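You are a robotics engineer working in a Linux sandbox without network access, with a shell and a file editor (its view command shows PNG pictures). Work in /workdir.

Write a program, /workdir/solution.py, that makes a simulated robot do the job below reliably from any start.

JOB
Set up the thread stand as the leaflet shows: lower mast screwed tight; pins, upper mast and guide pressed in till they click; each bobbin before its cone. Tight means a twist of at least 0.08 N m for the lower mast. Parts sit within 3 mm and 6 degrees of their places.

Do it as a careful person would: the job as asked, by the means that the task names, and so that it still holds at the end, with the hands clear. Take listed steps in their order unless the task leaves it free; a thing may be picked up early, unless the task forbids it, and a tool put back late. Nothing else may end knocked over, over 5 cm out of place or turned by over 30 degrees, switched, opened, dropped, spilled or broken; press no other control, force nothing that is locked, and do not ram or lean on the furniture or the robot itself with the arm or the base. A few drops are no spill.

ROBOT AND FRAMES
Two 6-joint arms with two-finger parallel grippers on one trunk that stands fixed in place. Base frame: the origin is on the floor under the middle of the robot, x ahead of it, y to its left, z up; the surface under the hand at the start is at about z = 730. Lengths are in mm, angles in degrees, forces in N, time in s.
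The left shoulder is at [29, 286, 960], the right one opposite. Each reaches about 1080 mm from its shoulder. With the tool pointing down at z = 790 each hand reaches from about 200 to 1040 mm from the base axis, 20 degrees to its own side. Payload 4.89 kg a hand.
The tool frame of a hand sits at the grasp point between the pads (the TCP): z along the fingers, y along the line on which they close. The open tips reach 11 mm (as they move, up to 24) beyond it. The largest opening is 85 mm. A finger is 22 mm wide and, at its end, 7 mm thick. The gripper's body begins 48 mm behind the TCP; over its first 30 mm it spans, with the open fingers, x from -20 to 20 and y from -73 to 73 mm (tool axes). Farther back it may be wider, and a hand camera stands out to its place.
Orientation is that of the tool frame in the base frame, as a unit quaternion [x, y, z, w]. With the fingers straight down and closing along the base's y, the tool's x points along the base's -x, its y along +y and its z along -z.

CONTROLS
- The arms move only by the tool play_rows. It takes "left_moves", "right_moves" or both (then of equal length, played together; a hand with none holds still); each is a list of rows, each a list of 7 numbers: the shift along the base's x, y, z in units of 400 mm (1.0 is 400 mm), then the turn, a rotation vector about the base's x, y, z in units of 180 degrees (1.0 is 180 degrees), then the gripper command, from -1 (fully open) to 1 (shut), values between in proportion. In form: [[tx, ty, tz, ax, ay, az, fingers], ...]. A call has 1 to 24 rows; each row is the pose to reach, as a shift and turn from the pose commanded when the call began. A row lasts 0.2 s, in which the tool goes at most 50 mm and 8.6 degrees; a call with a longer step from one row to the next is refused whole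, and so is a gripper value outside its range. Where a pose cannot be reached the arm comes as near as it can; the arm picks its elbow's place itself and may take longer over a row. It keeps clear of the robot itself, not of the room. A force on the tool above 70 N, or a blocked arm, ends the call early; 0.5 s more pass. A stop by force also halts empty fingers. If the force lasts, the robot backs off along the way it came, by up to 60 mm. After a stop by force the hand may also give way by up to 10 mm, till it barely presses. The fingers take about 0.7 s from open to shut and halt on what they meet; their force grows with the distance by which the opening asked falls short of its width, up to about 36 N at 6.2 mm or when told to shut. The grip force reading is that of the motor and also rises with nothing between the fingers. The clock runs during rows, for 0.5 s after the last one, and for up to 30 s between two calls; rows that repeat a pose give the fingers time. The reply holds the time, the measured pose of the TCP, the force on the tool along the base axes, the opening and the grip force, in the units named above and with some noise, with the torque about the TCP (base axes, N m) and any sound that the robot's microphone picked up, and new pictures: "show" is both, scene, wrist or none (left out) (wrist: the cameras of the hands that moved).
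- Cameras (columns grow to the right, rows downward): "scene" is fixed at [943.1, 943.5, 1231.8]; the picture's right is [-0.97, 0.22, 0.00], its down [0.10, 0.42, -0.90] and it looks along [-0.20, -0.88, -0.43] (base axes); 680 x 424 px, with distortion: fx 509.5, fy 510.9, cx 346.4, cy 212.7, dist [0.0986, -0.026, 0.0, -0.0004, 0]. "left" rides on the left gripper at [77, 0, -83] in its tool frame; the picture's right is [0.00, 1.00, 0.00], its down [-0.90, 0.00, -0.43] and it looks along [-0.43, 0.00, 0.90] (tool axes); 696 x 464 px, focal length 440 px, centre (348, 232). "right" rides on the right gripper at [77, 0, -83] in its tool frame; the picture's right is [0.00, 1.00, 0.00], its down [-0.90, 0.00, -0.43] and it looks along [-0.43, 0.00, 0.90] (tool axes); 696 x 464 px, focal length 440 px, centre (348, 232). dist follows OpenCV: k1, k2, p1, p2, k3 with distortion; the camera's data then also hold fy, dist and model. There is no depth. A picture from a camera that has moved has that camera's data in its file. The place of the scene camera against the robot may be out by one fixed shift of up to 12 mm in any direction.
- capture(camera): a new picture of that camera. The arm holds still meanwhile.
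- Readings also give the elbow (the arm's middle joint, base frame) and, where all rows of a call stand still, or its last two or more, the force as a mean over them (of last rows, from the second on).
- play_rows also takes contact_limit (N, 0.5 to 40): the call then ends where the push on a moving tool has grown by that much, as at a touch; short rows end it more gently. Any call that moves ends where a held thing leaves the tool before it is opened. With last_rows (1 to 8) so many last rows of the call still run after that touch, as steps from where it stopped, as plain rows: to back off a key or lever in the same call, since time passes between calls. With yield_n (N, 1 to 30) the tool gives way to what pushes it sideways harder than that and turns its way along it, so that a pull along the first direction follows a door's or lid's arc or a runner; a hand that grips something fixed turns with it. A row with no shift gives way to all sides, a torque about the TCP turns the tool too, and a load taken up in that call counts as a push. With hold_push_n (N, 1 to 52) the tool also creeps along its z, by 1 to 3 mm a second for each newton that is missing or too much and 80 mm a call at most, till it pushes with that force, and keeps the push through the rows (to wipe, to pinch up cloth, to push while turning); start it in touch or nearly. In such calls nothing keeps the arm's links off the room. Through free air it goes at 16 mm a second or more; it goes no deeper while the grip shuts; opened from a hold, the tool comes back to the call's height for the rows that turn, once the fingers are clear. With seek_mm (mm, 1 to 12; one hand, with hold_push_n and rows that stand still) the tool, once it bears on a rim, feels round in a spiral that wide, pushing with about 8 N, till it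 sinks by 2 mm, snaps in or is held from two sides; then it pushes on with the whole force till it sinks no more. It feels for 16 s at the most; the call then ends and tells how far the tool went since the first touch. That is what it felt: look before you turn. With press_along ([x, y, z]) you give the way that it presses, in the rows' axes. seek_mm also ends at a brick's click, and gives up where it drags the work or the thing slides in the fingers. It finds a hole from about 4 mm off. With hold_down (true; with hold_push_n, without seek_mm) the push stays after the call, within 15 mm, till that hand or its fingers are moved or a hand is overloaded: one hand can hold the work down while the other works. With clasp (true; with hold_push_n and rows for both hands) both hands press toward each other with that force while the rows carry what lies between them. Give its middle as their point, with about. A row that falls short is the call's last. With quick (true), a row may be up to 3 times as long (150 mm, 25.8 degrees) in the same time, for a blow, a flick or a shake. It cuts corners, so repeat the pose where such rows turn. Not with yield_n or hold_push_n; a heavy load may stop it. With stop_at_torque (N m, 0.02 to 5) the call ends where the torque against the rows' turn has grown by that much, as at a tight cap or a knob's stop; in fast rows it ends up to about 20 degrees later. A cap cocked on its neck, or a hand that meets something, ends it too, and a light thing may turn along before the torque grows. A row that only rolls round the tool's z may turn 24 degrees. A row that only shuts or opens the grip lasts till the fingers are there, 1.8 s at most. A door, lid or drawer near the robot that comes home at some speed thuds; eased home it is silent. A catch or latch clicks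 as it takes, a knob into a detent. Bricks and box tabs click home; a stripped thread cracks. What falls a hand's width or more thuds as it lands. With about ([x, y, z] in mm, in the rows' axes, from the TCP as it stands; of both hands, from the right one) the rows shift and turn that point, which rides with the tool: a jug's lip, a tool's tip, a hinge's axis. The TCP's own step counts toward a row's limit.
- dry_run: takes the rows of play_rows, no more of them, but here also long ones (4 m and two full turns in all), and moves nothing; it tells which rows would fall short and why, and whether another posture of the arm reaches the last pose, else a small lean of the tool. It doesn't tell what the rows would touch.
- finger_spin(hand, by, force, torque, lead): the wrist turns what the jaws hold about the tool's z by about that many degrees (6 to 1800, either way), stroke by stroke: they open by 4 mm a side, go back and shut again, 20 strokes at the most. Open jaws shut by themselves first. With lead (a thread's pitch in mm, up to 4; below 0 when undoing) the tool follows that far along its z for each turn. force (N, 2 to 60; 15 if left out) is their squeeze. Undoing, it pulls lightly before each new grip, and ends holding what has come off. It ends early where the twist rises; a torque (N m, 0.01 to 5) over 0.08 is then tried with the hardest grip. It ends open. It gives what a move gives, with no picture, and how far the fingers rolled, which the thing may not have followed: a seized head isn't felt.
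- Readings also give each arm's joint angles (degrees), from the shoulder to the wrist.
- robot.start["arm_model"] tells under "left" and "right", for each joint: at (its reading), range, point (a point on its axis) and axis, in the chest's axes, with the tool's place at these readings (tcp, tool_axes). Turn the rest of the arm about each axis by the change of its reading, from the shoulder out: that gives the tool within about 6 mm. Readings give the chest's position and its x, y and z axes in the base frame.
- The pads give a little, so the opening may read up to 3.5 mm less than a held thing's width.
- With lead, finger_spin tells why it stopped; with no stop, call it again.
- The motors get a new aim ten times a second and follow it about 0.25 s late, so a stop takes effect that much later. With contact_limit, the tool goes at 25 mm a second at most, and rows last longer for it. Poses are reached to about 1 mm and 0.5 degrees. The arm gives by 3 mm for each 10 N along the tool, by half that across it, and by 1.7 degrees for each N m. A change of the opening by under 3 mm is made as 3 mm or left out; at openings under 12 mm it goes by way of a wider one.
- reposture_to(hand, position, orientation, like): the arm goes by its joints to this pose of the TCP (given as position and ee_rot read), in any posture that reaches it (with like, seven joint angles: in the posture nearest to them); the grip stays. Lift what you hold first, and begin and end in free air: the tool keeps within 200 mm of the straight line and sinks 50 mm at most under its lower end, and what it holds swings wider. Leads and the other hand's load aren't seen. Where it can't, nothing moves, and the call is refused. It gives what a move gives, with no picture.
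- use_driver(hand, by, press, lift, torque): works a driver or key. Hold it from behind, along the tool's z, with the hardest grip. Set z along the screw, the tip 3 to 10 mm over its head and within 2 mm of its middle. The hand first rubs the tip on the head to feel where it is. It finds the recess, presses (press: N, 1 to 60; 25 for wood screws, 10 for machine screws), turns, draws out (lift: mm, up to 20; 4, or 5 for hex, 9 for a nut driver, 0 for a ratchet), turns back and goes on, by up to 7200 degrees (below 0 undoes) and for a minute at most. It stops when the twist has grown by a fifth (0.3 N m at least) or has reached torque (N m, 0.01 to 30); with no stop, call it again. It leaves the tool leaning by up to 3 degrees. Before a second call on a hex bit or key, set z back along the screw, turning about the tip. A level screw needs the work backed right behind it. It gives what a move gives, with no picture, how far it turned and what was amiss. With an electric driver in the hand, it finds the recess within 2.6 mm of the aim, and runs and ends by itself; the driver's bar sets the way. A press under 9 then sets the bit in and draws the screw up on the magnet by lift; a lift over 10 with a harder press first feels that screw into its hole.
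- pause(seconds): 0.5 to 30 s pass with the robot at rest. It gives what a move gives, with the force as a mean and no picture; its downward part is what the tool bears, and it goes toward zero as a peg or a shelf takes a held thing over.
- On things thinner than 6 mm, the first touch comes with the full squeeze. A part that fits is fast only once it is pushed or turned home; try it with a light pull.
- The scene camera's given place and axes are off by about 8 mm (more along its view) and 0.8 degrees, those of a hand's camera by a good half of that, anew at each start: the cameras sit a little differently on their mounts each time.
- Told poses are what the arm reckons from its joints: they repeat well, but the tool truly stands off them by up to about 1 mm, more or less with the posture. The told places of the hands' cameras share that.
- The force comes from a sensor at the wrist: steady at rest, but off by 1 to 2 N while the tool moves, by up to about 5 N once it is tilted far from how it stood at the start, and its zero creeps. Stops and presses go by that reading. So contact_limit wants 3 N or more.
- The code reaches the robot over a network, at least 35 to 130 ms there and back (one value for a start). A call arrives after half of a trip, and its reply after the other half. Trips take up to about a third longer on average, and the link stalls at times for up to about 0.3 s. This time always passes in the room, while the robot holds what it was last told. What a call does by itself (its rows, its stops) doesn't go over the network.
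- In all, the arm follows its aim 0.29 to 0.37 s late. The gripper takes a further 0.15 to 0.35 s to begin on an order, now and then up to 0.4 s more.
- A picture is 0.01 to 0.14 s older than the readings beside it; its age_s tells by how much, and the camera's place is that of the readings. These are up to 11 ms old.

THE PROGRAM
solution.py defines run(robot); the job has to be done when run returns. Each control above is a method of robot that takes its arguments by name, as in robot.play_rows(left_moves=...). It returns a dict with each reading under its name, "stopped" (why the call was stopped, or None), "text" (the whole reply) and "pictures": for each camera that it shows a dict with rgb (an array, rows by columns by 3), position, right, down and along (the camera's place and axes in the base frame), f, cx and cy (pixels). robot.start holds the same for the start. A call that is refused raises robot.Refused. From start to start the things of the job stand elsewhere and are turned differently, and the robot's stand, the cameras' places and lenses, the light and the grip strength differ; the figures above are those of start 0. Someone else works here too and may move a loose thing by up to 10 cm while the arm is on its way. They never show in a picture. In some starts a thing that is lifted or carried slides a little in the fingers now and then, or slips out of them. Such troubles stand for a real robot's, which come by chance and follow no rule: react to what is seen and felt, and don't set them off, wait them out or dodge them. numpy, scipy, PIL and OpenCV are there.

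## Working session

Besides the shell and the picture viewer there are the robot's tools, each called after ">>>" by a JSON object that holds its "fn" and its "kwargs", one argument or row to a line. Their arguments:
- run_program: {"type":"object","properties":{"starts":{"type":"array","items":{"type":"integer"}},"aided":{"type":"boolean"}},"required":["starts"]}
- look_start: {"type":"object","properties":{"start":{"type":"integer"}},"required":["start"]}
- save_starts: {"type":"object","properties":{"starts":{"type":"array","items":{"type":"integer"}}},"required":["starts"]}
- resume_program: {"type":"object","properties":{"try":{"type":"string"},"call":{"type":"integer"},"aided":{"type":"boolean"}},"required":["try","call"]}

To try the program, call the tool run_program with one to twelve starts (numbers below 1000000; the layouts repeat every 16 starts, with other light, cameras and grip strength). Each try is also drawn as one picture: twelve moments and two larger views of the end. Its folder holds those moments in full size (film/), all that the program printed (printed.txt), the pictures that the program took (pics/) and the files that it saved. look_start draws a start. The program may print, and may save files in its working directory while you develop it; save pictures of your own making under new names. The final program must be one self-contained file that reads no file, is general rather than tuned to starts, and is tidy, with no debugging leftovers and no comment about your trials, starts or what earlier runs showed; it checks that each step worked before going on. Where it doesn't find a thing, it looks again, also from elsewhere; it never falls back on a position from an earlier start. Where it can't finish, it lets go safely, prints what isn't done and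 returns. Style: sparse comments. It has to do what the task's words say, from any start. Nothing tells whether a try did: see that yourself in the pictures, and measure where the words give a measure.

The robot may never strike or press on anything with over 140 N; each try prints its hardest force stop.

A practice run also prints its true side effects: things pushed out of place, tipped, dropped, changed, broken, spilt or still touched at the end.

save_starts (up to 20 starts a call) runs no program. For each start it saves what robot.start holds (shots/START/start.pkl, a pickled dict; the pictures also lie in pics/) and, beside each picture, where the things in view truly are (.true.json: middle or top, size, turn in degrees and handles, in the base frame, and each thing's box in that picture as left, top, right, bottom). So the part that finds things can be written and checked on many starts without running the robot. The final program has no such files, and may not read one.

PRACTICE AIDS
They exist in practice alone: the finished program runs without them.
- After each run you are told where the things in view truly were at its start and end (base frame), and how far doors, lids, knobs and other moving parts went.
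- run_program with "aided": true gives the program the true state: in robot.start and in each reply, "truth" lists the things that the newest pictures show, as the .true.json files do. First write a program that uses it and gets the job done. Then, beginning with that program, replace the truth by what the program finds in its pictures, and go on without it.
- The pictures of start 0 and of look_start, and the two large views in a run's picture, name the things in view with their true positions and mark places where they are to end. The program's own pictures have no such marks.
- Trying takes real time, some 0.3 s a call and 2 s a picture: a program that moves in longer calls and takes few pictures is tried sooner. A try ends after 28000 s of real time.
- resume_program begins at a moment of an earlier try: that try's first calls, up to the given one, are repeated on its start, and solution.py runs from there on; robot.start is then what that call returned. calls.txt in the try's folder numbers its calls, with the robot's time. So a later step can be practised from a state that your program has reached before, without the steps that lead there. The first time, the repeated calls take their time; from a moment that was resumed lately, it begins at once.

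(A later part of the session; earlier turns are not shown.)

>>> {"fn": "run_program", "kwargs": {
  "starts": [128,129,130,131,132,133],
  "aided": true
}}

```text
start 128: the program ran to its end; ended at 1320 s after 549 calls; force stops 0; side effects: none; picture: runs/043_start128/film.png
truly, at the start (base frame, mm): stand base middle [725.0, 124.0, 754.0], turned -135.0 degrees; cone holder middle [840.0, 263.0, 759.0], turned -131.0 degrees; red thread cone middle [515.0, -262.0, 786.0], turned -139.0 degrees; spool cap middle [471.0, 97.0, 740.0], turned -7.0 degrees; red wound bobbin middle [866.0, 81.0, 745.0], turned -135.0 degrees; cone holder middle [996.0, 401.0, 759.0], turned 120.0 degrees; cream thread cone middle [857.0, 386.0, 786.0], turned -113.0 degrees; spool cap middle [634.0, 230.0, 749.0], turned -163.0 degrees; cream wound bobbin middle [762.0, -32.0, 745.0], turned -150.0 degrees; cone holder middle [561.0, 136.0, 759.0], turned -40.0 degrees; teal thread cone middle [899.0, 227.0, 786.0], turned 45.0 degrees; spool cap middle [721.0, 288.0, 749.0], turned -56.0 degrees; teal wound bobbin middle [750.0, -78.0, 745.0], turned -18.0 degrees; spool pin middle [1040.0, 240.0, 802.0], turned -135.0 degrees; spool pin middle [1001.0, 201.0, 802.0], turned -135.0 degrees; spool pin middle [962.0, 162.0, 802.0], turned -135.0 degrees
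truly, at the end (base frame, mm): stand base middle [725.0, 123.0, 754.0], turned -135.0 degrees; cone holder middle [725.0, 124.0, 775.0], turned -72.0 degrees; red thread cone middle [781.0, 180.0, 806.0], turned -90.0 degrees; spool cap middle [669.0, 66.0, 862.0], turned 3.0 degrees; red wound bobbin middle [745.0, 217.0, 761.0], turned -91.0 degrees; cone holder middle [781.0, 180.0, 775.0], turned 105.0 degrees; cream thread cone middle [725.0, 124.0, 806.0], turned -68.0 degrees; spool cap middle [725.0, 124.0, 864.0], turned -178.0 degrees; cream wound bobbin middle [689.0, 160.0, 761.0], turned -89.0 degrees; cone holder middle [631.0, 103.0, 775.0], turned 27.0 degrees; teal thread cone middle [669.0, 66.0, 802.0], turned 15.0 degrees; spool cap middle [782.0, 180.0, 864.0], turned -70.0 degrees; teal wound bobbin middle [657.0, -95.0, 745.0], turned 43.0 degrees; lower mast middle [763.0, 85.0, 805.0], turned -118.0 degrees; upper mast middle [763.0, 85.0, 893.0], turned -106.0 degrees; thread guide middle [743.0, 104.0, 948.0], turned -133.0 degrees
hand 0.73 0.73 [ 0.1  0.4 -0.2] -0.0   left 0.3 [1.1, 1.0, 1.1]teal bobbin: it first had to be freed
 [v133 c423] [v134 c425] [v135 c427]  ASIDE teal bobbin
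plan teal bobbin left cost 0 tilt 0 tip 2.5 [v136 c429] close 0.85 [ 0.2 -0.1 -0.1] 0.0 grip 20.3/19.5 44N
 [v137 c434] [v138 c436] hand 0.74 0.74 [ 0.2  0.3 -0. ] -0.0   left 0.2 [1.2, 0.6, 1.6]teal bobbin: it first had to be freed
 [v139 c442] [v140 c444] [v141 c446]  ASIDE teal bobbin
plan teal bobbin left cost 0 tilt 0 tip 2.5 [v142 c448] close 0.65 [-0.1  0.4  0. ] 0.0 grip 20.3/19.5 44N
 [v143 c453] [v144 c455] hand 0.71 0.71 [-0.1  0.3 -0.3] 0.0   left 0.1 [1.1, 0.9, 1.1]teal bobbin: it first had to be freed
 [v145 c461] [v146 c463] [v147 c465]  ASIDE teal bobbin
plan teal bobbin left cost 0 tilt 0 tip 2.5 [v148 c467] close 0.84 [-0.   0.3  0. ] 0.0 grip 20.3/19.5 44N
 [v149 c472] [v150 c474] hand 0.76 0.76 [ 0.   0.3 -0.2] -0.0   left 0.2 [0.7, 1.0, 0.9]teal bobbin: it first had to be freed
 [v151 c480] [v152 c482] [v153 c484]  ASIDE teal bobbin
plan teal bobbin left cost 0 tilt 0 tip 2.5 [v154 c486] close 0.66 [-0.1  0.2  0.1] 0.0 grip 20.3/19.5 44N
 [v155 c491] [v156 c493] hand 0.73 0.73 [ 0.1  0.3 -0.1] 0.0   left 0.3 [0.6, 1.3, 1.3]teal bobbin: it first had to be freed
SKIP the teal bobbin could not be fitted
plan upper mast left cost 0 tilt 0 tip 80.0 [v157 c499] close 0.86 [-0.   0.3 -0. ] 0.0 grip 9.9/10.0 44N
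 [v158 c504] DROP upper mast [184. 160.  68.]
upper mast: dropped on purpose
 [v159 c510] [v160 c512] [v161 c514]  spot upper mast 0.81 [185. 160.  61.] 0
   lying upper mast 0.59 new 0.00 [ 8. 47. 23.] 100
   lying upper mast 0.55 new 0.00 [ 82. 166.  46.] 113
   TRUTH teal wound bobbin [-67.9  45.2 -51.8] 0
plan upper mast left cost 0 tilt 10 tip 80.2 [v162 c516] close 0.88 [ 0.4  0.2 -0.1] 0.0 grip 9.9/10.0 44N
 [v163 c521] [v164 c523] hand 0.86 0.86 [-0.   0.3 -0.1] 0.0   stand 0.98/0.25 [-0.3  0.1 -0. ]  sunk 8.0 [-0.1 -0.1]  left 11.0 [1.3, 0.5, -0.5]  push left -0.6 True [-2.5, 1.8, 22.4] [v165 c530] seat 0.77 [-0.5 -0.6 -0. ]  OK t 1280
plan guide left cost 0 tilt 0 tip 5.5 [v166 c533] close 0.82 [ 0.3  0.3 -0. ] 0.0 grip 15.7/16.0 44N
 [v167 c538] [v168 c540] hand 0.85 0.85 [-0.3  0.3 -0.5] -0.1   stand 0.95/0.22 [ 0.  -0.3 -0. ]  lean 0.83 [0.1 0.8 0. ]  sunk 7.3 [0.3 0. ]  left 4.7 [0.3, 1.3, -0.4] [v169 c543] hand 0.86 0.86 [ 0.  -0.  -0.1] -0.1   square -0.5  push left -2.2 True [-3.8, 0.5, 28.0] [v170 c548] seat 0.84 [-0.8 -0.8 -0.1]  OK t 1313
real 1606 s, cpu 431 s

start 129: the program ran to its end; ended at 1081 s after 474 calls; force stops 0; side effects: none; picture: runs/043_start129/film.png
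truly, at the start (base frame, mm): stand base middle [424.0, 554.0, 754.0], turned -90.0 degrees; cone holder middle [399.0, 736.0, 759.0], turned -90.0 degrees; red thread cone middle [557.0, 405.0, 786.0], turned 66.0 degrees; spool cap middle [607.0, 220.0, 749.0], turned 115.0 degrees; red wound bobbin middle [554.0, 624.0, 745.0], turned -90.0 degrees; cone holder middle [453.0, 945.0, 759.0], turned -21.0 degrees; cream thread cone middle [293.0, 597.0, 786.0], turned -179.0 degrees; spool cap middle [343.0, 709.0, 749.0], turned -110.0 degrees; cream wound bobbin middle [554.0, 504.0, 745.0], turned -90.0 degrees; cone holder middle [527.0, 910.0, 759.0], turned -71.0 degrees; teal thread cone middle [501.0, 745.0, 786.0], turned -165.0 degrees; spool cap middle [274.0, 489.0, 746.0], turned -98.0 degrees; teal wound bobbin middle [554.0, 564.0, 745.0], turned -90.0 degrees; spool pin middle [564.0, 859.0, 802.0], turned -90.0 degrees; spool pin middle [564.0, 804.0, 802.0], turned -90.0 degrees; spool pin middle [564.0, 749.0, 802.0], turned -90.0 degrees
truly, at the end (base frame, mm): stand base middle [424.0, 554.0, 754.0], turned -90.0 degrees; cone holder middle [424.0, 474.0, 775.0], turned 76.0 degrees; red thread cone middle [424.0, 634.0, 806.0], turned 95.0 degrees; spool cap middle [423.0, 555.0, 864.0], turned 160.0 degrees; red wound bobbin middle [372.0, 634.0, 761.0], turned -31.0 degrees; cone holder middle [424.0, 555.0, 775.0], turned -22.0 degrees; cream thread cone middle [424.0, 555.0, 806.0], turned -134.0 degrees; spool cap middle [424.0, 635.0, 864.0], turned -126.0 degrees; cream wound bobbin middle [372.0, 554.0, 761.0], turned -47.0 degrees; cone holder middle [424.0, 635.0, 775.0], turned -72.0 degrees; teal thread cone middle [423.0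, 475.0, 806.0], turned -178.0 degrees; spool cap middle [422.0, 475.0, 864.0], turned 172.0 degrees; teal wound bobbin middle [372.0, 475.0, 761.0], turned 118.0 degrees; lower mast middle [478.0, 554.0, 805.0], turned -61.0 degrees; upper mast middle [478.0, 554.0, 893.0], turned -45.0 degrees; thread guide middle [451.0, 554.0, 948.0], turned -90.0 degrees
[-0.   0.4]  left 0.9 [-0.7, -1.1, 0.0] [v100 c357] seat 0.80 [-0.8 -1.7  0.1]  OK t 828
plan red bobbin left cost 0 tilt 10 tip 4.5 [v101 c360] close 0.95 [ 0.1  0.4 -0.1] 0.0 grip 20.4/19.5 30N
 [v102 c365] DROP red bobbin [-70. 105. 117.]
  !! 367 heard: thud
red bobbin: dropped on purpose
 [v103 c371] [v104 c373] [v105 c375]  spot red bobbin 0.96 [-69. 105.   6.] 0
   TRUTH red wound bobbin [1.2 0.1 0.7] 0
plan red bobbin left cost 0 tilt 10 tip 4.5 [v106 c377] close 0.95 [-0.   0.1  0. ] 0.0 grip 20.4/19.5 31N
 [v107 c382] [v108 c384] hand 0.90 0.90 [ 0.2 -0.3 -0.4] -0.2   stand 0.98/0.39 [ 0.1 -0.7  0.1]  sunk 8.7 [-0.   0.4]  left 0.4 [0.4, 0.6, -0.6] [v109 c390] seat 0.95 [-0.1 -0.2  0.1]  OK t 888
plan cream bobbin left cost 0 tilt 10 tip 4.5 [v110 c392] close 0.92 [-0.2  0.5  0.2] 0.0 grip 19.6/19.5 31N
 [v111 c397] [v112 c399] hand 0.89 0.89 [ 0.  -0.4 -0.4] -0.2   stand 0.96/0.35 [-0.2 -0.3 -0.2]  sunk 7.7 [0.1 0.1]  left 1.5 [0.7, -0.3, -0.2] [v113 c405] seat 0.88 [-0.2 -0.1  0.1]  OK t 918
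plan teal bobbin left cost 0 tilt 0 tip 2.5 [v114 c407] close 0.94 [-0.   0.1 -0.1] 0.0 grip 20.0/19.5 31N
 [v115 c412] [v116 c415] hand 0.89 0.89 [-0.  -0.3 -0.2] -0.2   stand 0.69/0.17 [-0.3  1.1 -0. ]  sunk 7.5 [0.3 0. ]  left 1.0 [0.8, -0.1, 0.9] [v117 c421] seat 0.87 [-0.2 -0.3  0. ]  OK t 952
plan upper mast left cost 0 tilt 0 tip 80.0 [v118 c424] close 0.88 [-0.1  0.1  0.4] 0.0 grip 10.0/10.0 30N
 [v119 c429] [v120 c431] hand 0.78 0.78 [-0.  -0.4 -0.3] 0.2   stand 0.99/0.31 [-0.4 -0.8 -0. ]  sunk 8.2 [0.2 0.1]  left 10.8 [0.3, 0.2, 0.0]  push left -3.9 True [-0.5, -2.3, 23.3] [v121 c438] seat 0.83 [-0.9  0.8 -0. ]  OK t 987
plan guide left cost 0 tilt 0 tip 5.5 [v122 c441] close 0.84 [0.1 0.2 0.2] 0.1 grip 15.6/16.0 30N
 [v123 c446] DROP guide [203. -76.  93.]
guide: dropped on purpose
 [v124 c452] [v125 c454] [v126 c456]  spot guide 0.82 [197. -94.  12.] 10
   lying guide 0.66 new 0.00 [210. -68.  29.] 162
   lying guide 0.60 new 0.00 [ 170. -164.   19.] 174
   TRUTH teal wound bobbin [-13.6 130.8  11.7] 0
plan guide left cost 0 tilt 0 tip 5.5 [v127 c458] close 0.84 [-0.1 -0.1  0.1] 0.3 grip 16.0/16.0 31N
 [v128 c463] [v129 c465] hand 0.82 0.82 [-0.1 -0.4 -0.2] 0.1   stand 0.97/0.22 [-0.2  0.1  0. ]  lean 0.84 [ 1.2 -0.   0. ]  sunk 7.6 [ 0.2 -0.1]  left 4.4 [0.1, -0.4, -0.4] [v130 c468] hand 0.81 0.81 [ 0.  -0.1 -0. ] -0.0   square -0.2  push left -7.2 True [-0.7, -1.5, 22.6] [v131 c473] seat 0.88 [ 0.   1.2 -0.4]  OK t 1074
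real 1212 s, cpu 132 s

start 130: the program ran to its end; ended at 2025 s after 879 calls; force stops 0; side effects: none; picture: runs/043_start130/film.png
truly, at the start (base frame, mm): stand base middle [425.0, 550.0, 754.0], turned -90.0 degrees; cone holder middle [375.0, 739.0, 759.0], turned -35.0 degrees; red thread cone middle [295.0, 570.0, 786.0], turned 152.0 degrees; spool cap middle [508.0, 352.0, 749.0], turned 105.0 degrees; red wound bobbin middle [551.0, 428.0, 745.0], turned -41.0 degrees; cone holder middle [331.0, 876.0, 759.0], turned -34.0 degrees; cream thread cone middle [444.0, 896.0, 786.0], turned -135.0 degrees; spool cap middle [662.0, 268.0, 740.0], turned 4.0 degrees; cream wound bobbin middle [555.0, 500.0, 745.0], turned -90.0 degrees; cone holder middle [296.0, 676.0, 759.0], turned 94.0 degrees; teal thread cone middle [490.0, 756.0, 786.0], turned 8.0 degrees; spool cap middle [273.0, 372.0, 745.0], turned -75.0 degrees; teal wound bobbin middle [471.0, 699.0, 745.0], turned -149.0 degrees; spool pin middle [565.0, 855.0, 802.0], turned -90.0 degrees; spool pin middle [565.0, 800.0, 802.0], turned -90.0 degrees; spool pin middle [565.0, 745.0, 802.0], turned -90.0 degrees
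truly, at the end (base frame, mm): stand base middle [425.0, 550.0, 754.0], turned -90.0 degrees; cone holder middle [425.0, 630.0, 775.0], turned -52.0 degrees; red thread cone middle [425.0, 629.0, 806.0], turned 145.0 degrees; spool cap middle [425.0, 631.0, 864.0], turned 150.0 degrees; red wound bobbin middle [373.0, 630.0, 761.0], turned 20.0 degrees; cone holder middle [424.0, 470.0, 775.0], turned 115.0 degrees; cream thread cone middle [425.0, 550.0, 806.0], turned -106.0 degrees; spool cap middle [424.0, 551.0, 864.0], turned 49.0 degrees; cream wound bobbin middle [373.0, 550.0, 761.0], turned -47.0 degrees; cone holder middle [425.0, 550.0, 775.0], turned 87.0 degrees; teal thread cone middle [424.0, 470.0, 806.0], turned -22.0 degrees; spool cap middle [424.0, 470.0, 864.0], turned -76.0 degrees; teal wound bobbin middle [373.0, 470.0, 761.0], turned 108.0 degrees; lower mast middle [479.0, 550.0, 805.0], turned -57.0 degrees; upper mast middle [479.0, 550.0, 893.0], turned -46.0 degrees; thread guide middle [452.0, 551.0, 948.0], turned -91.0 degrees
ose 0.82 [-0.4 -0.  -0. ] 0.0 grip 20.0/19.5 36N
 [v288 c772] [v289 c774] hand 0.84 0.84 [-0.1 -0.3 -0.3] -0.2   stand 0.98/0.39 [ 0.7 -0.7  0.2]  sunk 7.4 [-0.2  0.4]  left 0.5 [0.7, -1.0, 1.8] [v290 c780] seat 0.85 [-0.3 -0.   0.1]  OK t 1794
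plan cream bobbin left cost 0 tilt 10 tip 4.5 [v291 c782] close 0.46 [-2.6  5.8  0.3] 0.0cream bobbin: it is not where it was
 [v292 c784] [v293 c786] [v294 c788]  spot cream bobbin 0.7 [ 49. 105.   6.] 0
   lying cream bobbin 0.59 new 0.00 [131. 165.  10.] 90
   lying cream bobbin 0.59 new 0.00 [120. 166.  10.] 91
   TRUTH cream wound bobbin [0.9 0.6 0.7] 0
plan cream bobbin left cost 0 tilt 10 tip 4.5 [v295 c790] close 0.46 [-2.4  5.7 -0. ] 0.0 grip 19.6/19.5 36N
 [v296 c795] [v297 c797] hand 0.35 0.72 [-4.5 -0.4 -1.4] -0.4 SLID  stand 0.94/0.39 [-0.   0.5  0.1]  sunk -2.0 [-0.   0.3]  sunk -0.9 [-0.9  0.5]  sunk -1.9 [-0.4  0.2]  sunk -2.2 [1.4 0.2]  sunk 8.4 [-1.9  0.9]  left 2.2 [0.7, -0.3, 1.1] [v298 c811] seat 0.80 [ 0.4 -0.1  0.1]  OK t 1850
plan teal bobbin left cost 0 tilt 0 tip 2.5 [v299 c813] close 0.84 [-0.2 -0.  -0.1] 0.0 grip 20.0/19.5 35N
 [v300 c818] [v301 c821] hand 0.79 0.79 [-0.1 -0.3 -0.2] -0.2   stand 0.93/0.18 [-0.3  0.4  0. ]  sunk 8.7 [-0.3 -0.2]  left 0.1 [0.5, -0.1, 1.4] [v302 c827] seat 0.78 [ 0.2 -0.1  0. ]  OK t 1887
plan upper mast left cost 0 tilt 0 tip 80.0 [v303 c830] close 0.78 [0.2 0.4 0.1] 0.0 grip 10.0/10.0 36N
 [v304 c835] [v305 c837] hand 0.75 0.75 [-0.2 -0.4 -0.3] -0.1   stand 0.92/0.32 [-0.4 -0.4 -0.1]  sunk 8.7 [-0.1  0.3]  left 10.3 [0.2, -0.7, 1.0]  push left -1.3 True [2.7, -2.7, 2.5] [v306 c843] seat 0.74 [0.1 0.2 0. ]  OK t 1921
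plan guide left cost 0 tilt 0 tip 5.5 [v307 c846] close 0.76 [-0.4  0.7 -0.3] 0.0 grip 15.9/16.0 36N
 [v308 c851] DROP guide [193. -27. 170.]
  !! 853 heard: thud
guide: dropped on purpose
 [v309 c857] [v310 c859] [v311 c861]  spot guide 0.77 [184. -38.  12.] 11
   lying guide 0.74 new 0.00 [206. -18.  28.] 164
   lying guide 0.65 new 0.00 [133. -93.  23.] 169
   TRUTH thread guide [-19.6  19.4   4.1] 10
plan guide left cost 0 tilt 0 tip 5.5 [v312 c863] close 0.75 [-0.2  0.   0.6] 0.9 grip 15.9/16.0 36N
 [v313 c868] [v314 c870] hand 0.78 0.78 [-0.2 -0.4  0.2] 0.4   stand 0.91/0.24 [ 0.1 -0.1 -0. ]  lean 0.74 [ 0.8 -0.3  0. ]  sunk 8.4 [-0.2  0.6]  left 3.6 [0.1, -0.8, 0.6] [v315 c873] hand 0.79 0.79 [-0.  -0.   0.1] 0.1   square 0.1  push left -8.1 True [-0.3, -3.0, 20.3] [v316 c878] seat 0.81 [ 0.2  0.6 -0.3]  OK t 2018
real 2223 s, cpu 534 s

start 131: the program ran to its end; ended at 1638 s after 657 calls; force stops 0; side effects: none; picture: runs/043_start131/film.png
truly, at the start (base frame, mm): stand base middle [747.0, 93.0, 754.0], turned -134.0 degrees; cone holder middle [856.0, 241.0, 759.0], turned -134.0 degrees; red thread cone middle [540.0, -291.0, 786.0], turned -169.0 degrees; spool cap middle [679.0, -140.0, 749.0], turned 174.0 degrees; red wound bobbin middle [978.0, 171.0, 745.0], turned 49.0 degrees; cone holder middle [665.0, 227.0, 756.0], turned -69.0 degrees; cream thread cone middle [953.0, 392.0, 786.0], turned 167.0 degrees; spool cap middle [650.0, -265.0, 749.0], turned -173.0 degrees; cream wound bobbin middle [745.0, -74.0, 745.0], turned -129.0 degrees; cone holder middle [881.0, 310.0, 759.0], turned -143.0 degrees; teal thread cone middle [940.0, 206.0, 786.0], turned -134.0 degrees; spool cap middle [576.0, 93.0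, 749.0], turned -53.0 degrees; teal wound bobbin middle [848.0, 10.0, 745.0], turned -134.0 degrees; spool pin middle [1060.0, 215.0, 802.0], turned -134.0 degrees; spool pin middle [1022.0, 176.0, 802.0], turned -134.0 degrees; spool pin middle [984.0, 136.0, 802.0], turned -134.0 degrees
truly, at the end (base frame, mm): stand base middle [672.0, -111.0, 754.0], turned 136.0 degrees; cone holder middle [615.0, -55.0, 775.0], turned 157.0 degrees; red thread cone middle [730.0, -165.0, 806.0], turned 128.0 degrees; spool cap middle [673.0, -109.0, 864.0], turned 105.0 degrees; red wound bobbin middle [765.0, -129.0, 761.0], turned -44.0 degrees; cone holder middle [730.0, -166.0, 775.0], turned -159.0 degrees; cream thread cone middle [672.0, -110.0, 806.0], turned 59.0 degrees; spool cap middle [616.0, -54.0, 864.0], turned 126.0 degrees; cream wound bobbin middle [708.0, -74.0, 761.0], turned 132.0 degrees; cone holder middle [672.0, -110.0, 775.0], turned 140.0 degrees; teal thread cone middle [615.0, -55.0, 806.0], turned 120.0 degrees; spool cap middle [731.0, -165.0, 864.0], turned -137.0 degrees; teal wound bobbin middle [650.0, -18.0, 761.0], turned 114.0 degrees; lower mast middle [634.0, -150.0, 806.0], turned -3.0 degrees; upper mast middle [634.0, -150.0, 894.0], turned -29.0 degrees; thread guide middle [617.0, -171.0, 949.0], turned -39.0 degrees
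0.84 [-0.7 -0.3 -0.6]guide: it is not seen in its seat
 [v121 c451] [v122 c453] [v123 c455]   lying guide 0.63 new 0.00 [  7. -43.  35.] 161
 [v124 c458] [v125 c460] [v126 c462] [v127 c464] [v128 c466] [v129 c468] [v130 c470] [v131 c472] [v132 c474] [v133 c477] [v134 c479]   lying guide 0.65 new 0.35 [ 189. -153.   53.] 81
   lying guide 0.60 new 0.24 [-192. -160.   52.] 91
 [v135 c481] [v136 c484] [v137 c486] [v138 c488] [v139 c490] [v140 c492] [v141 c494] [v142 c496]   lying guide 0.69 new 0.35 [ 188. -154.   52.] 82
   lying guide 0.59 new 0.24 [-186. -159.   54.] 89
 [v143 c498] [v144 c500] [v145 c502] [v146 c504] [v147 c506] [v148 c508] [v149 c510] [v150 c512]   lying guide 0.61 new 0.36 [ 188. -155.   47.] 83
   lying guide 0.56 new 0.24 [-189. -158.   55.] 89
guide: it is nowhere in sight
 [v151 c514] [v152 c516] [v153 c518] [v154 c520] [v155 c522] [v156 c524] [v157 c526] [v158 c528] [v159 c530] [v160 c532] [v161 c534] [v162 c536] [v163 c539] [v164 c541]   lying guide 0.56 new 0.63 [ 13. -49.  73.] 94
   lying guide 0.65 new 0.58 [ 6.  4. 36.] 164
 [v165 c543] [v166 c546] [v167 c548] [v168 c550] [v169 c552] [v170 c554] [v171 c556] [v172 c558]   lying guide 0.55 new 0.58 [ 12. -44.  72.] 98
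   lying guide 0.65 new 0.58 [ 6.  4. 36.] 164
 [v173 c560] [v174 c562] [v175 c564] [v176 c566] [v177 c568] [v178 c570] [v179 c572] [v180 c574]   lying guide 0.65 new 0.58 [ 6.  4. 36.] 164
   lying guide 0.55 new 0.45 [  32. -169.   54.] 90
guide: it is nowhere in sight
 [v181 c576] [v182 c578] [v183 c580] [v184 c582] [v185 c584] [v186 c586] [v187 c588] [v188 c590] [v189 c592] [v190 c594] [v191 c596] [v192 c598] [v193 c601] [v194 c603]   lying guide 0.79 new 0.71 [-426.  -41.   52.] 96
   lying guide 0.74 new 0.71 [-426.  -65.   53.] 96
 [v195 c605] [v196 c608] [v197 c610] [v198 c612] [v199 c614] [v200 c616] [v201 c618] [v202 c620]   lying guide 0.72 new 0.74 [-423.  -35.   50.] 100
   lying guide 0.66 new 0.72 [-426.  -33.   51.] 96
 [v203 c622] [v204 c624] [v205 c626] [v206 c628] [v207 c630] [v208 c632] [v209 c634] [v210 c636]  spot guide 0.59 [135.  52.  32.] 74
   lying guide 0.57 new 0.61 [114.  34.  70.] 76
   lying guide 0.56 new 0.60 [-420.  -36.   47.] 103
   TRUTH cream wound bobbin [  1.8 -13.5 -38.4] 2
plan guide right cost 0 tilt -60 tip 16.5calib right 8 0.01 [746.2  92.5 754.6] -134.06
guide: the right camera doesn't see the base well
SKIP the guide could not be fitted
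Stopped: the guide could not be fitted. Not done: guide
real 2710 s, cpu 1173 s

start 132: the program ran to its end; ended at 1040 s after 456 calls; force stops 0; side effects: none; picture: runs/043_start132/film.png
truly, at the start (base frame, mm): stand base middle [375.0, 600.0, 754.0], turned -90.0 degrees; cone holder middle [350.0, 782.0, 759.0], turned -90.0 degrees; red thread cone middle [655.0, 318.0, 777.0], turned -55.0 degrees; spool cap middle [261.0, 694.0, 749.0], turned 151.0 degrees; red wound bobbin middle [544.0, 519.0, 745.0], turned -162.0 degrees; cone holder middle [285.0, 932.0, 759.0], turned -19.0 degrees; cream thread cone middle [407.0, 936.0, 786.0], turned 161.0 degrees; spool cap middle [572.0, 259.0, 746.0], turned 104.0 degrees; cream wound bobbin middle [477.0, 473.0, 745.0], turned -133.0 degrees; cone holder middle [261.0, 838.0, 759.0], turned 48.0 degrees; teal thread cone middle [456.0, 799.0, 786.0], turned -93.0 degrees; spool cap middle [210.0, 537.0, 740.0], turned 75.0 degrees; teal wound bobbin middle [505.0, 610.0, 745.0], turned -90.0 degrees; spool pin middle [515.0, 905.0, 802.0], turned -90.0 degrees; spool pin middle [515.0, 850.0, 802.0], turned -90.0 degrees; spool pin middle [515.0, 795.0, 802.0], turned -90.0 degrees
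truly, at the end (base frame, mm): stand base middle [375.0, 599.0, 754.0], turned -90.0 degrees; cone holder middle [375.0, 679.0, 775.0], turned -89.0 degrees; red thread cone middle [375.0, 679.0, 806.0], turned 5.0 degrees; spool cap middle [376.0, 679.0, 864.0], turned 136.0 degrees; red wound bobbin middle [324.0, 680.0, 761.0], turned -148.0 degrees; cone holder middle [375.0, 519.0, 775.0], turned 169.0 degrees; cream thread cone middle [376.0, 601.0, 806.0], turned -169.0 degrees; spool cap middle [375.0, 599.0, 864.0], turned -132.0 degrees; cream wound bobbin middle [324.0, 600.0, 761.0], turned 47.0 degrees; cone holder middle [376.0, 600.0, 775.0], turned 93.0 degrees; teal thread cone middle [374.0, 520.0, 806.0], turned -45.0 degrees; spool cap middle [375.0, 519.0, 864.0], turned 45.0 degrees; teal wound bobbin middle [323.0, 519.0, 761.0], turned -3.0 degrees; lower mast middle [429.0, 599.0, 805.0], turned -45.0 degrees; upper mast middle [429.0, 599.0, 893.0], turned -46.0 degrees; thread guide middle [402.0, 600.0, 948.0], turned -91.0 degrees
32] hand 0.85 0.85 [-0.  -0.2 -0.1] -0.1   stand 0.98/0.42 [0.3 0.5 0.1]  lean 0.88 [ 0.1 -0.8  0. ]  sunk 7.7 [ 0.3 -0.2]  left 1.3 [2.1, 1.4, 2.6] [v87 c338] seat 0.86 [1.1 0.4 0.1]  OK t 798
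plan red bobbin left cost 0 tilt 10 tip 4.5 [v88 c340] close 0.96 [0.  0.  0.1] 0.0 grip 20.4/19.5 37N
 [v89 c345] [v90 c348] hand 0.83 0.83 [ 0.  -0.3 -0.2] -0.2   stand 0.88/0.22 [ 0.  -0.7 -0. ]  sunk 8.2 [-0.3 -0.3]  left 0.7 [0.8, 0.3, 1.7] [v91 c354] seat 0.92 [ 0.1 -0.4  0.1]  OK t 829
plan cream bobbin left cost 0 tilt 10 tip 4.5 [v92 c357] close 0.89 [ 0.3 -0.   0.1] 0.0 grip 20.4/19.5 36N
 [v93 c362] [v94 c365] hand 0.84 0.84 [ 0.3 -0.2 -0.2] -0.2   stand 0.82/0.39 [-0.2  0.2 -0.1]  sunk 8.3 [ 0.2 -0.3]  left 0.5 [0.9, 0.2, 0.6] [v95 c371] seat 0.85 [-0.1  0.4  0. ]  OK t 866
plan teal bobbin left cost 0 tilt 0 tip 4.5 [v96 c373] close 0.93 [-0.2  0.3 -0. ] 0.0 grip 20.4/19.5 37N
 [v97 c378] DROP teal bobbin [ 11.  25. 155.]
  !! 380 heard: thud
teal bobbin: dropped on purpose
 [v98 c384] [v99 c386] [v100 c388]  spot teal bobbin 0.87 [184.   0.   6.] 0
   TRUTH teal wound bobbin [-1.   0.1  0.9] 180
plan teal bobbin left cost 0 tilt 0 tip 4.5 [v101 c390] close 0.80 [ 0.3 -0.3  0. ] 0.0 grip 19.9/19.5 37N
 [v102 c395] [v103 c397] hand 0.85 0.85 [ 0.1 -0.3  0. ] -0.1   stand 1.00/0.23 [-0.2 -0.1  0. ]  sunk 8.4 [0.1 0.4]  left 1.2 [1.8, 0.8, 0.6] [v104 c403] seat 0.86 [-0.1 -0.1  0. ]  OK t 926
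plan upper mast left cost 0 tilt 0 tip 80.0 [v105 c406] close 0.90 [ 0.1 -0.   0.1] 0.0 grip 10.0/10.0 37N
 [v106 c411] [v107 c413] hand 0.83 0.83 [ 0.2 -0.3 -0.2] 0.1   stand 0.98/0.32 [-0.3  0.  -0.1]  sunk 8.1 [-0.   0.1]  left 10.9 [1.4, 0.3, 1.0]  push left -5.0 True [2.7, -1.6, 21.2] [v108 c420] seat 0.83 [-1.1  0.9 -0. ]  OK t 961
plan guide left cost 0 tilt -10 tip 7.6 [v109 c423] close 0.77 [-0.   0.   0.5] 0.0 grip 16.1/16.0 37N
 [v110 c428] DROP guide [ 307. -116.  102.]
guide: dropped on purpose
 [v111 c434] [v112 c436] [v113 c438]  spot guide 0.8 [ 285. -113.    6.] 0
   TRUTH teal wound bobbin [ 37.  234.4  13.5] 180
plan guide left cost 0 tilt -10 tip 7.6 [v114 c440] close 0.77 [-0.   0.1  0.1] 0.0 grip 16.1/16.0 37N
 [v115 c445] [v116 c448] hand 0.76 0.76 [ 0.1 -0.4 -0.1] -0.2   stand 0.98/0.36 [ 0.   0.3 -0. ]  lean 0.85 [1.2 0.2 0. ]  sunk 7.5 [ 0.1 -0.4]  left 4.5 [0.9, 0.4, 0.2] [v117 c451] hand 0.76 0.76 [ 0.  -0.1 -0. ] 0.1   square -0.1  push left -4.5 True [0.4, 0.4, 2.2] [v118 c455] seat 0.78 [-0.   1.4 -0.1]  OK t 1034
real 1170 s, cpu 109 s

start 133: the program ran to its end; ended at 1051 s after 464 calls; force stops 0; side effects: none; picture: runs/043_start133/film.png
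truly, at the start (base frame, mm): stand base middle [760.0, 88.0, 754.0], turned -135.0 degrees; cone holder middle [876.0, 224.0, 759.0], turned 65.0 degrees; red thread cone middle [567.0, 89.0, 786.0], turned -135.0 degrees; spool cap middle [650.0, -128.0, 749.0], turned -62.0 degrees; red wound bobbin middle [902.0, 46.0, 745.0], turned -135.0 degrees; cone holder middle [919.0, 382.0, 759.0], turned -134.0 degrees; cream thread cone middle [1048.0, 335.0, 786.0], turned -140.0 degrees; spool cap middle [707.0, 244.0, 746.0], turned -32.0 degrees; cream wound bobbin middle [769.0, -84.0, 745.0], turned 161.0 degrees; cone holder middle [814.0, 358.0, 756.0], turned 10.0 degrees; teal thread cone middle [955.0, 198.0, 786.0], turned -135.0 degrees; spool cap middle [722.0, -122.0, 749.0], turned 166.0 degrees; teal wound bobbin middle [859.0, 3.0, 745.0], turned -135.0 degrees; spool pin middle [1075.0, 205.0, 802.0], turned -135.0 degrees; spool pin middle [1036.0, 166.0, 802.0], turned -135.0 degrees; spool pin middle [997.0, 127.0, 802.0], turned -135.0 degrees
truly, at the end (base frame, mm): stand base middle [760.0, 88.0, 754.0], turned -135.0 degrees; cone holder middle [817.0, 145.0, 775.0], turned 66.0 degrees; red thread cone middle [817.0, 145.0, 806.0], turned -125.0 degrees; spool cap middle [704.0, 31.0, 864.0], turned -52.0 degrees; red wound bobbin middle [780.0, 181.0, 761.0], turned 151.0 degrees; cone holder middle [704.0, 31.0, 775.0], turned -103.0 degrees; cream thread cone middle [761.0, 88.0, 806.0], turned 176.0 degrees; spool cap middle [817.0, 145.0, 864.0], turned -49.0 degrees; cream wound bobbin middle [724.0, 125.0, 761.0], turned 147.0 degrees; cone holder middle [761.0, 88.0, 775.0], turned 92.0 degrees; teal thread cone middle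 [704.0, 31.0, 806.0], turned -135.0 degrees; spool cap middle [761.0, 88.0, 864.0], turned -180.0 degrees; teal wound bobbin middle [667.0, 69.0, 761.0], turned -148.0 degrees; lower mast middle [799.0, 50.0, 805.0], turned -119.0 degrees; upper mast middle [799.0, 50.0, 893.0], turned -104.0 degrees; thread guide middle [779.0, 69.0, 948.0], turned -135.0 degrees
70 0.70 [-0.1  0.5 -0.2] -0.1   stand 0.94/0.41 [-0.2  0.1 -0.1]  lean 0.93 [ 0.3 -0.1  0. ]  sunk 8.5 [-0.4  0.3]  left 0.1 [-0.2, 0.8, 0.5] [v107 c350] seat 0.82 [-0.3  0.5  0. ]  OK t 826
plan cap left cost 0 tilt 10 tip 6.1 [v108 c352] close 0.89 [0.  0.3 0. ] 0.0 grip 16.3/16.8 39N
 [v109 c357] [v110 c359] hand 0.75 0.75 [-0.2  0.3 -0.2] 0.1   stand 0.99/0.43 [ 0.6 -0.1  0. ]  lean 0.77 [ 0.8  1.  -0. ]  sunk 8.3 [ 0.5 -0.5]  left 0.6 [-0.2, 0.5, 0.8] [v111 c366] seat 0.79 [0.2 0.2 0. ]  OK t 855
plan red bobbin left cost 0 tilt 20 tip 5.5 [v112 c369] close 0.92 [-0.3  0.3 -0.1] 0.0 grip 19.7/19.5 39N
 [v113 c374] [v114 c377] hand 0.78 0.78 [-0.2  0.5 -0.3] -0.3   stand 0.91/0.23 [-0.3 -0.3  0. ]  sunk 7.9 [-0.2  0.3]  left 0.2 [-0.1, 0.5, 0.6] [v115 c383] seat 0.77 [-0.2 -0.3  0.1]  OK t 886
plan cream bobbin left cost 0 tilt 20 tip 5.5 [v116 c385] close 0.88 [-0.4  0.5 -0. ] 0.0 grip 19.9/19.5 39N
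 [v117 c390] [v118 c392] hand 0.79 0.79 [ 0.   0.4 -0.2] -0.2   stand 0.73/0.36 [0.3 0.2 0.1]  sunk 7.6 [-0.1  0.6]  left 0.4 [0.2, 0.3, 0.8] [v119 c398] seat 0.76 [-0.1 -0.2  0.1]  OK t 917
plan teal bobbin left cost 0 tilt 10 tip 4.5 [v120 c400] close 0.86 [-0.4  0.2  0. ] 0.0 grip 19.9/19.5 39N
 [v121 c405] [v122 c407] hand 0.77 0.77 [-0.2  0.4 -0.4] -0.1   stand 0.96/0.38 [-0.1  0.1 -0. ]  sunk 8.1 [-0.1  0.5]  left 0.6 [-0.2, 0.6, 0.8] [v123 c413] seat 0.82 [-0.6 -0.4  0.1]  OK t 946
plan upper mast left cost 0 tilt 10 tip 80.2 [v124 c415] close 0.88 [ 0.3  0.1 -0.2] 0.1 grip 10.1/10.0 38N
 [v125 c420] [v126 c422] hand 0.78 0.78 [0.  0.4 0.2] -0.0   stand 1.00/0.24 [-0.5 -0.   0. ]  sunk 8.0 [0.8 0.2]  left 11.0 [-0.2, -0.1, -0.9]  push left -0.3 True [-2.3, 0.6, 0.3] [v127 c428] seat 0.70 [-1.1 -0.4  0. ]  OK t 977
plan guide left cost 0 tilt 0 tip 5.5 [v128 c431] close 0.73 [0.3 0.  0.2] 0.0 grip 16.1/16.0 39N
 [v129 c436] DROP guide [199. -73. 107.]
  !! 438 heard: thud
guide: dropped on purpose
 [v130 c442] [v131 c444] [v132 c446]  spot guide 0.77 [200. -96.   6.] 0
   TRUTH teal wound bobbin [79.8 99.7 13.6] 0
plan guide left cost 0 tilt 0 tip 5.5 [v133 c448] close 0.73 [0.1 0.5 0. ] 0.0 grip 16.1/16.0 39N
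 [v134 c453] [v135 c455] hand 0.69 0.69 [-0.3  0.2  0.2] -0.3   stand 0.97/0.32 [ 0.2 -0.1 -0.1]  lean 0.85 [0.8 0.6 0. ]  sunk 8.3 [ 0.  -0.1]  left 3.7 [-0.4, 0.7, -0.2] [v136 c458] hand 0.70 0.70 [ 0.1  0.1 -0. ] 0.1   square -0.1  push left -1.8 True [-2.6, 1.5, 26.6] [v137 c463] seat 0.80 [-1.1 -0.3 -0.2]  OK t 1044
real 1225 s, cpu 182 s
```

```bash
cd /workdir; grep -n "guide" runs/043_start131/printed.txt | head -12 | cut -c1-700; grep -n "!!" runs/043_start131/printed.txt | cut -c1-300; for s in 128 129 130 131 132 133; do echo == $s; grep -ohE "DROP [a-z ]+\[[^]]*\]|[a-z ]+: (it|the|there|no|a)[^[]*$|SKIP.*|ASIDE [a-z ]+|SHOVE [a-z ]+" runs/043_start$s/printed.txt | uniq -c | cut -c1-110; done
```

```text
73:plan guide left cost 0 tilt 0 tip 5.5 [v109 c410] close 0.82 [0.4 0.3 0. ] 0.0 grip 0.0/16.0 31N
74:guide: the fingers didn't close on it
75: [v110 c417] [v111 c419] [v112 c421]  spot guide 0.87 [327. -60.   6.] 0
77:plan guide left cost 0 tilt 0 tip 5.5 [v113 c423] close 0.84 [0.8 0.6 0.1] 0.0 grip 15.6/16.0 37N
78: [v114 c428] [v115 c430] hand 0.40 0.66 [-0.2  0.   3.1] -9.5 SLID [v116 c432] hand 0.82 0.82 [ 0.  0. -0.] -0.1   stand 0.97/0.41 [ 0.1 -0.1 -0. ]  lean 0.90 [ 0.7  0.8 -0. ]  sunk 7.8 [ 0. -0.]  left 4.2 [-1.6, -1.1, 0.1] [v117 c435] hand 0.81 0.81 [ 0.  -0.  -0.1] -0.1   square 0.3  push left -5.2 False [-2.1, 0.2, 21.8]  PRESS 28 True [-1.4, -1.6, 2.1] -12.1 [v118 c444] seat 0.84 [-0.8 -0.2  0. ] [v119 c446] [v120 c448] seat 0.84 [-0.7 -0.3 -0.6]guide: it is not seen in its seat
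79: [v121 c451] [v122 c453] [v123 c455]   lying guide 0.63 new 0.00 [  7. -43.  35.] 161
80: [v124 c458] [v125 c460] [v126 c462] [v127 c464] [v128 c466] [v129 c468] [v130 c470] [v131 c472] [v132 c474] [v133 c477] [v134 c479]   lying guide 0.65 new 0.35 [ 189. -153.   53.] 81
81:   lying guide 0.60 new 0.24 [-192. -160.   52.] 91
82: [v135 c481] [v136 c484] [v137 c486] [v138 c488] [v139 c490] [v140 c492] [v141 c494] [v142 c496]   lying guide 0.69 new 0.35 [ 188. -154.   52.] 82
83:   lying guide 0.59 new 0.24 [-186. -159.   54.] 89
84: [v143 c498] [v144 c500] [v145 c502] [v146 c504] [v147 c506] [v148 c508] [v149 c510] [v150 c512]   lying guide 0.61 new 0.36 [ 188. -155.   47.] 83
85:   lying guide 0.56 new 0.24 [-189. -158.   55.] 89
20:  !! 128 heard: thud
29: [v49 c176]  !! 177 stopped in row 4 (left hand): the held thing left the tool; the commanded pose is now the measured one
50:  !! 319 heard: thud
57: [v92 c351]  !! 352 heard: thud
58:  !! 352 stopped in row 7 (left hand): the held thing left the tool; the commanded pose is now the measured one
== 128
      1 DROP cone holder [-16. -85. 133.]
      1 cone holder: it slipped out of the fingers
      4 cone holder: there is no way to take it
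      1 SKIP the cone holder could not be fitted
      1 DROP red cone [328.  57. 136.]
      1 DROP cap [ 177. -123.  103.]
      1 ASIDE teal bobbin
      1 teal bobbin: it first had to be freed
      1 ASIDE teal bobbin
      1 teal bobbin: it first had to be freed
      1 ASIDE teal bobbin
      1 teal bobbin: it first had to be freed
      1 ASIDE teal bobbin
      1 teal bobbin: it first had to be freed
      1 ASIDE teal bobbin
      1 teal bobbin: it first had to be freed
      1 SKIP the teal bobbin could not be fitted
      1 DROP upper mast [184. 160.  68.]
== 129
      1 DROP cone holder [-66. -83.  89.]
      1 ASIDE cream cone
      1 cone holder: it first had to be freed
      1 DROP teal cone [-191.   52.   67.]
      1 DROP red bobbin [-70. 105. 117.]
      1 DROP guide [203. -76.  93.]
== 130
      1 pin: it doesn't go in
      1 DROP cone holder [-129. -153.   68.]
      1 DROP red cone [-57. -57. 136.]
      1 DROP cap [ 186. -109.   46.]
      1 cream bobbin: it is not where it was
      1 DROP guide [193. -27. 170.]
== 131
      1 DROP cone holder [-154.   17.  100.]
      1 red cone: it slipped out of the fingers
      1 teal cone: it sticks 4 mm above its seat
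      1 DROP cream bobbin [124.  89. 141.]
      1 teal bobbin: it slipped out of the fingers
      1 DROP upper mast [296. 123.  39.]
      1 guide: the fingers didn't close on it
      1 guide: it is not seen in its seat
      2 guide: it is nowhere in sight
      1 guide: the right camera doesn't see the base well
      1 SKIP the guide could not be fitted
      1 topped: the guide could not be fitted. Not done: guide
== 132
      1 DROP cone holder [-166.  -87.  110.]
      1 DROP teal cone [-74.  13. 154.]
      1 DROP teal bobbin [ 11.  25. 155.]
      1 DROP guide [ 307. -116.  102.]
== 133
      1 DROP cone holder [-233. -174.   52.]
      1 DROP red cone [  44. -146.  101.]
      1 DROP cap [ 58. 101. 109.]
      1 DROP guide [199. -73. 107.]
```

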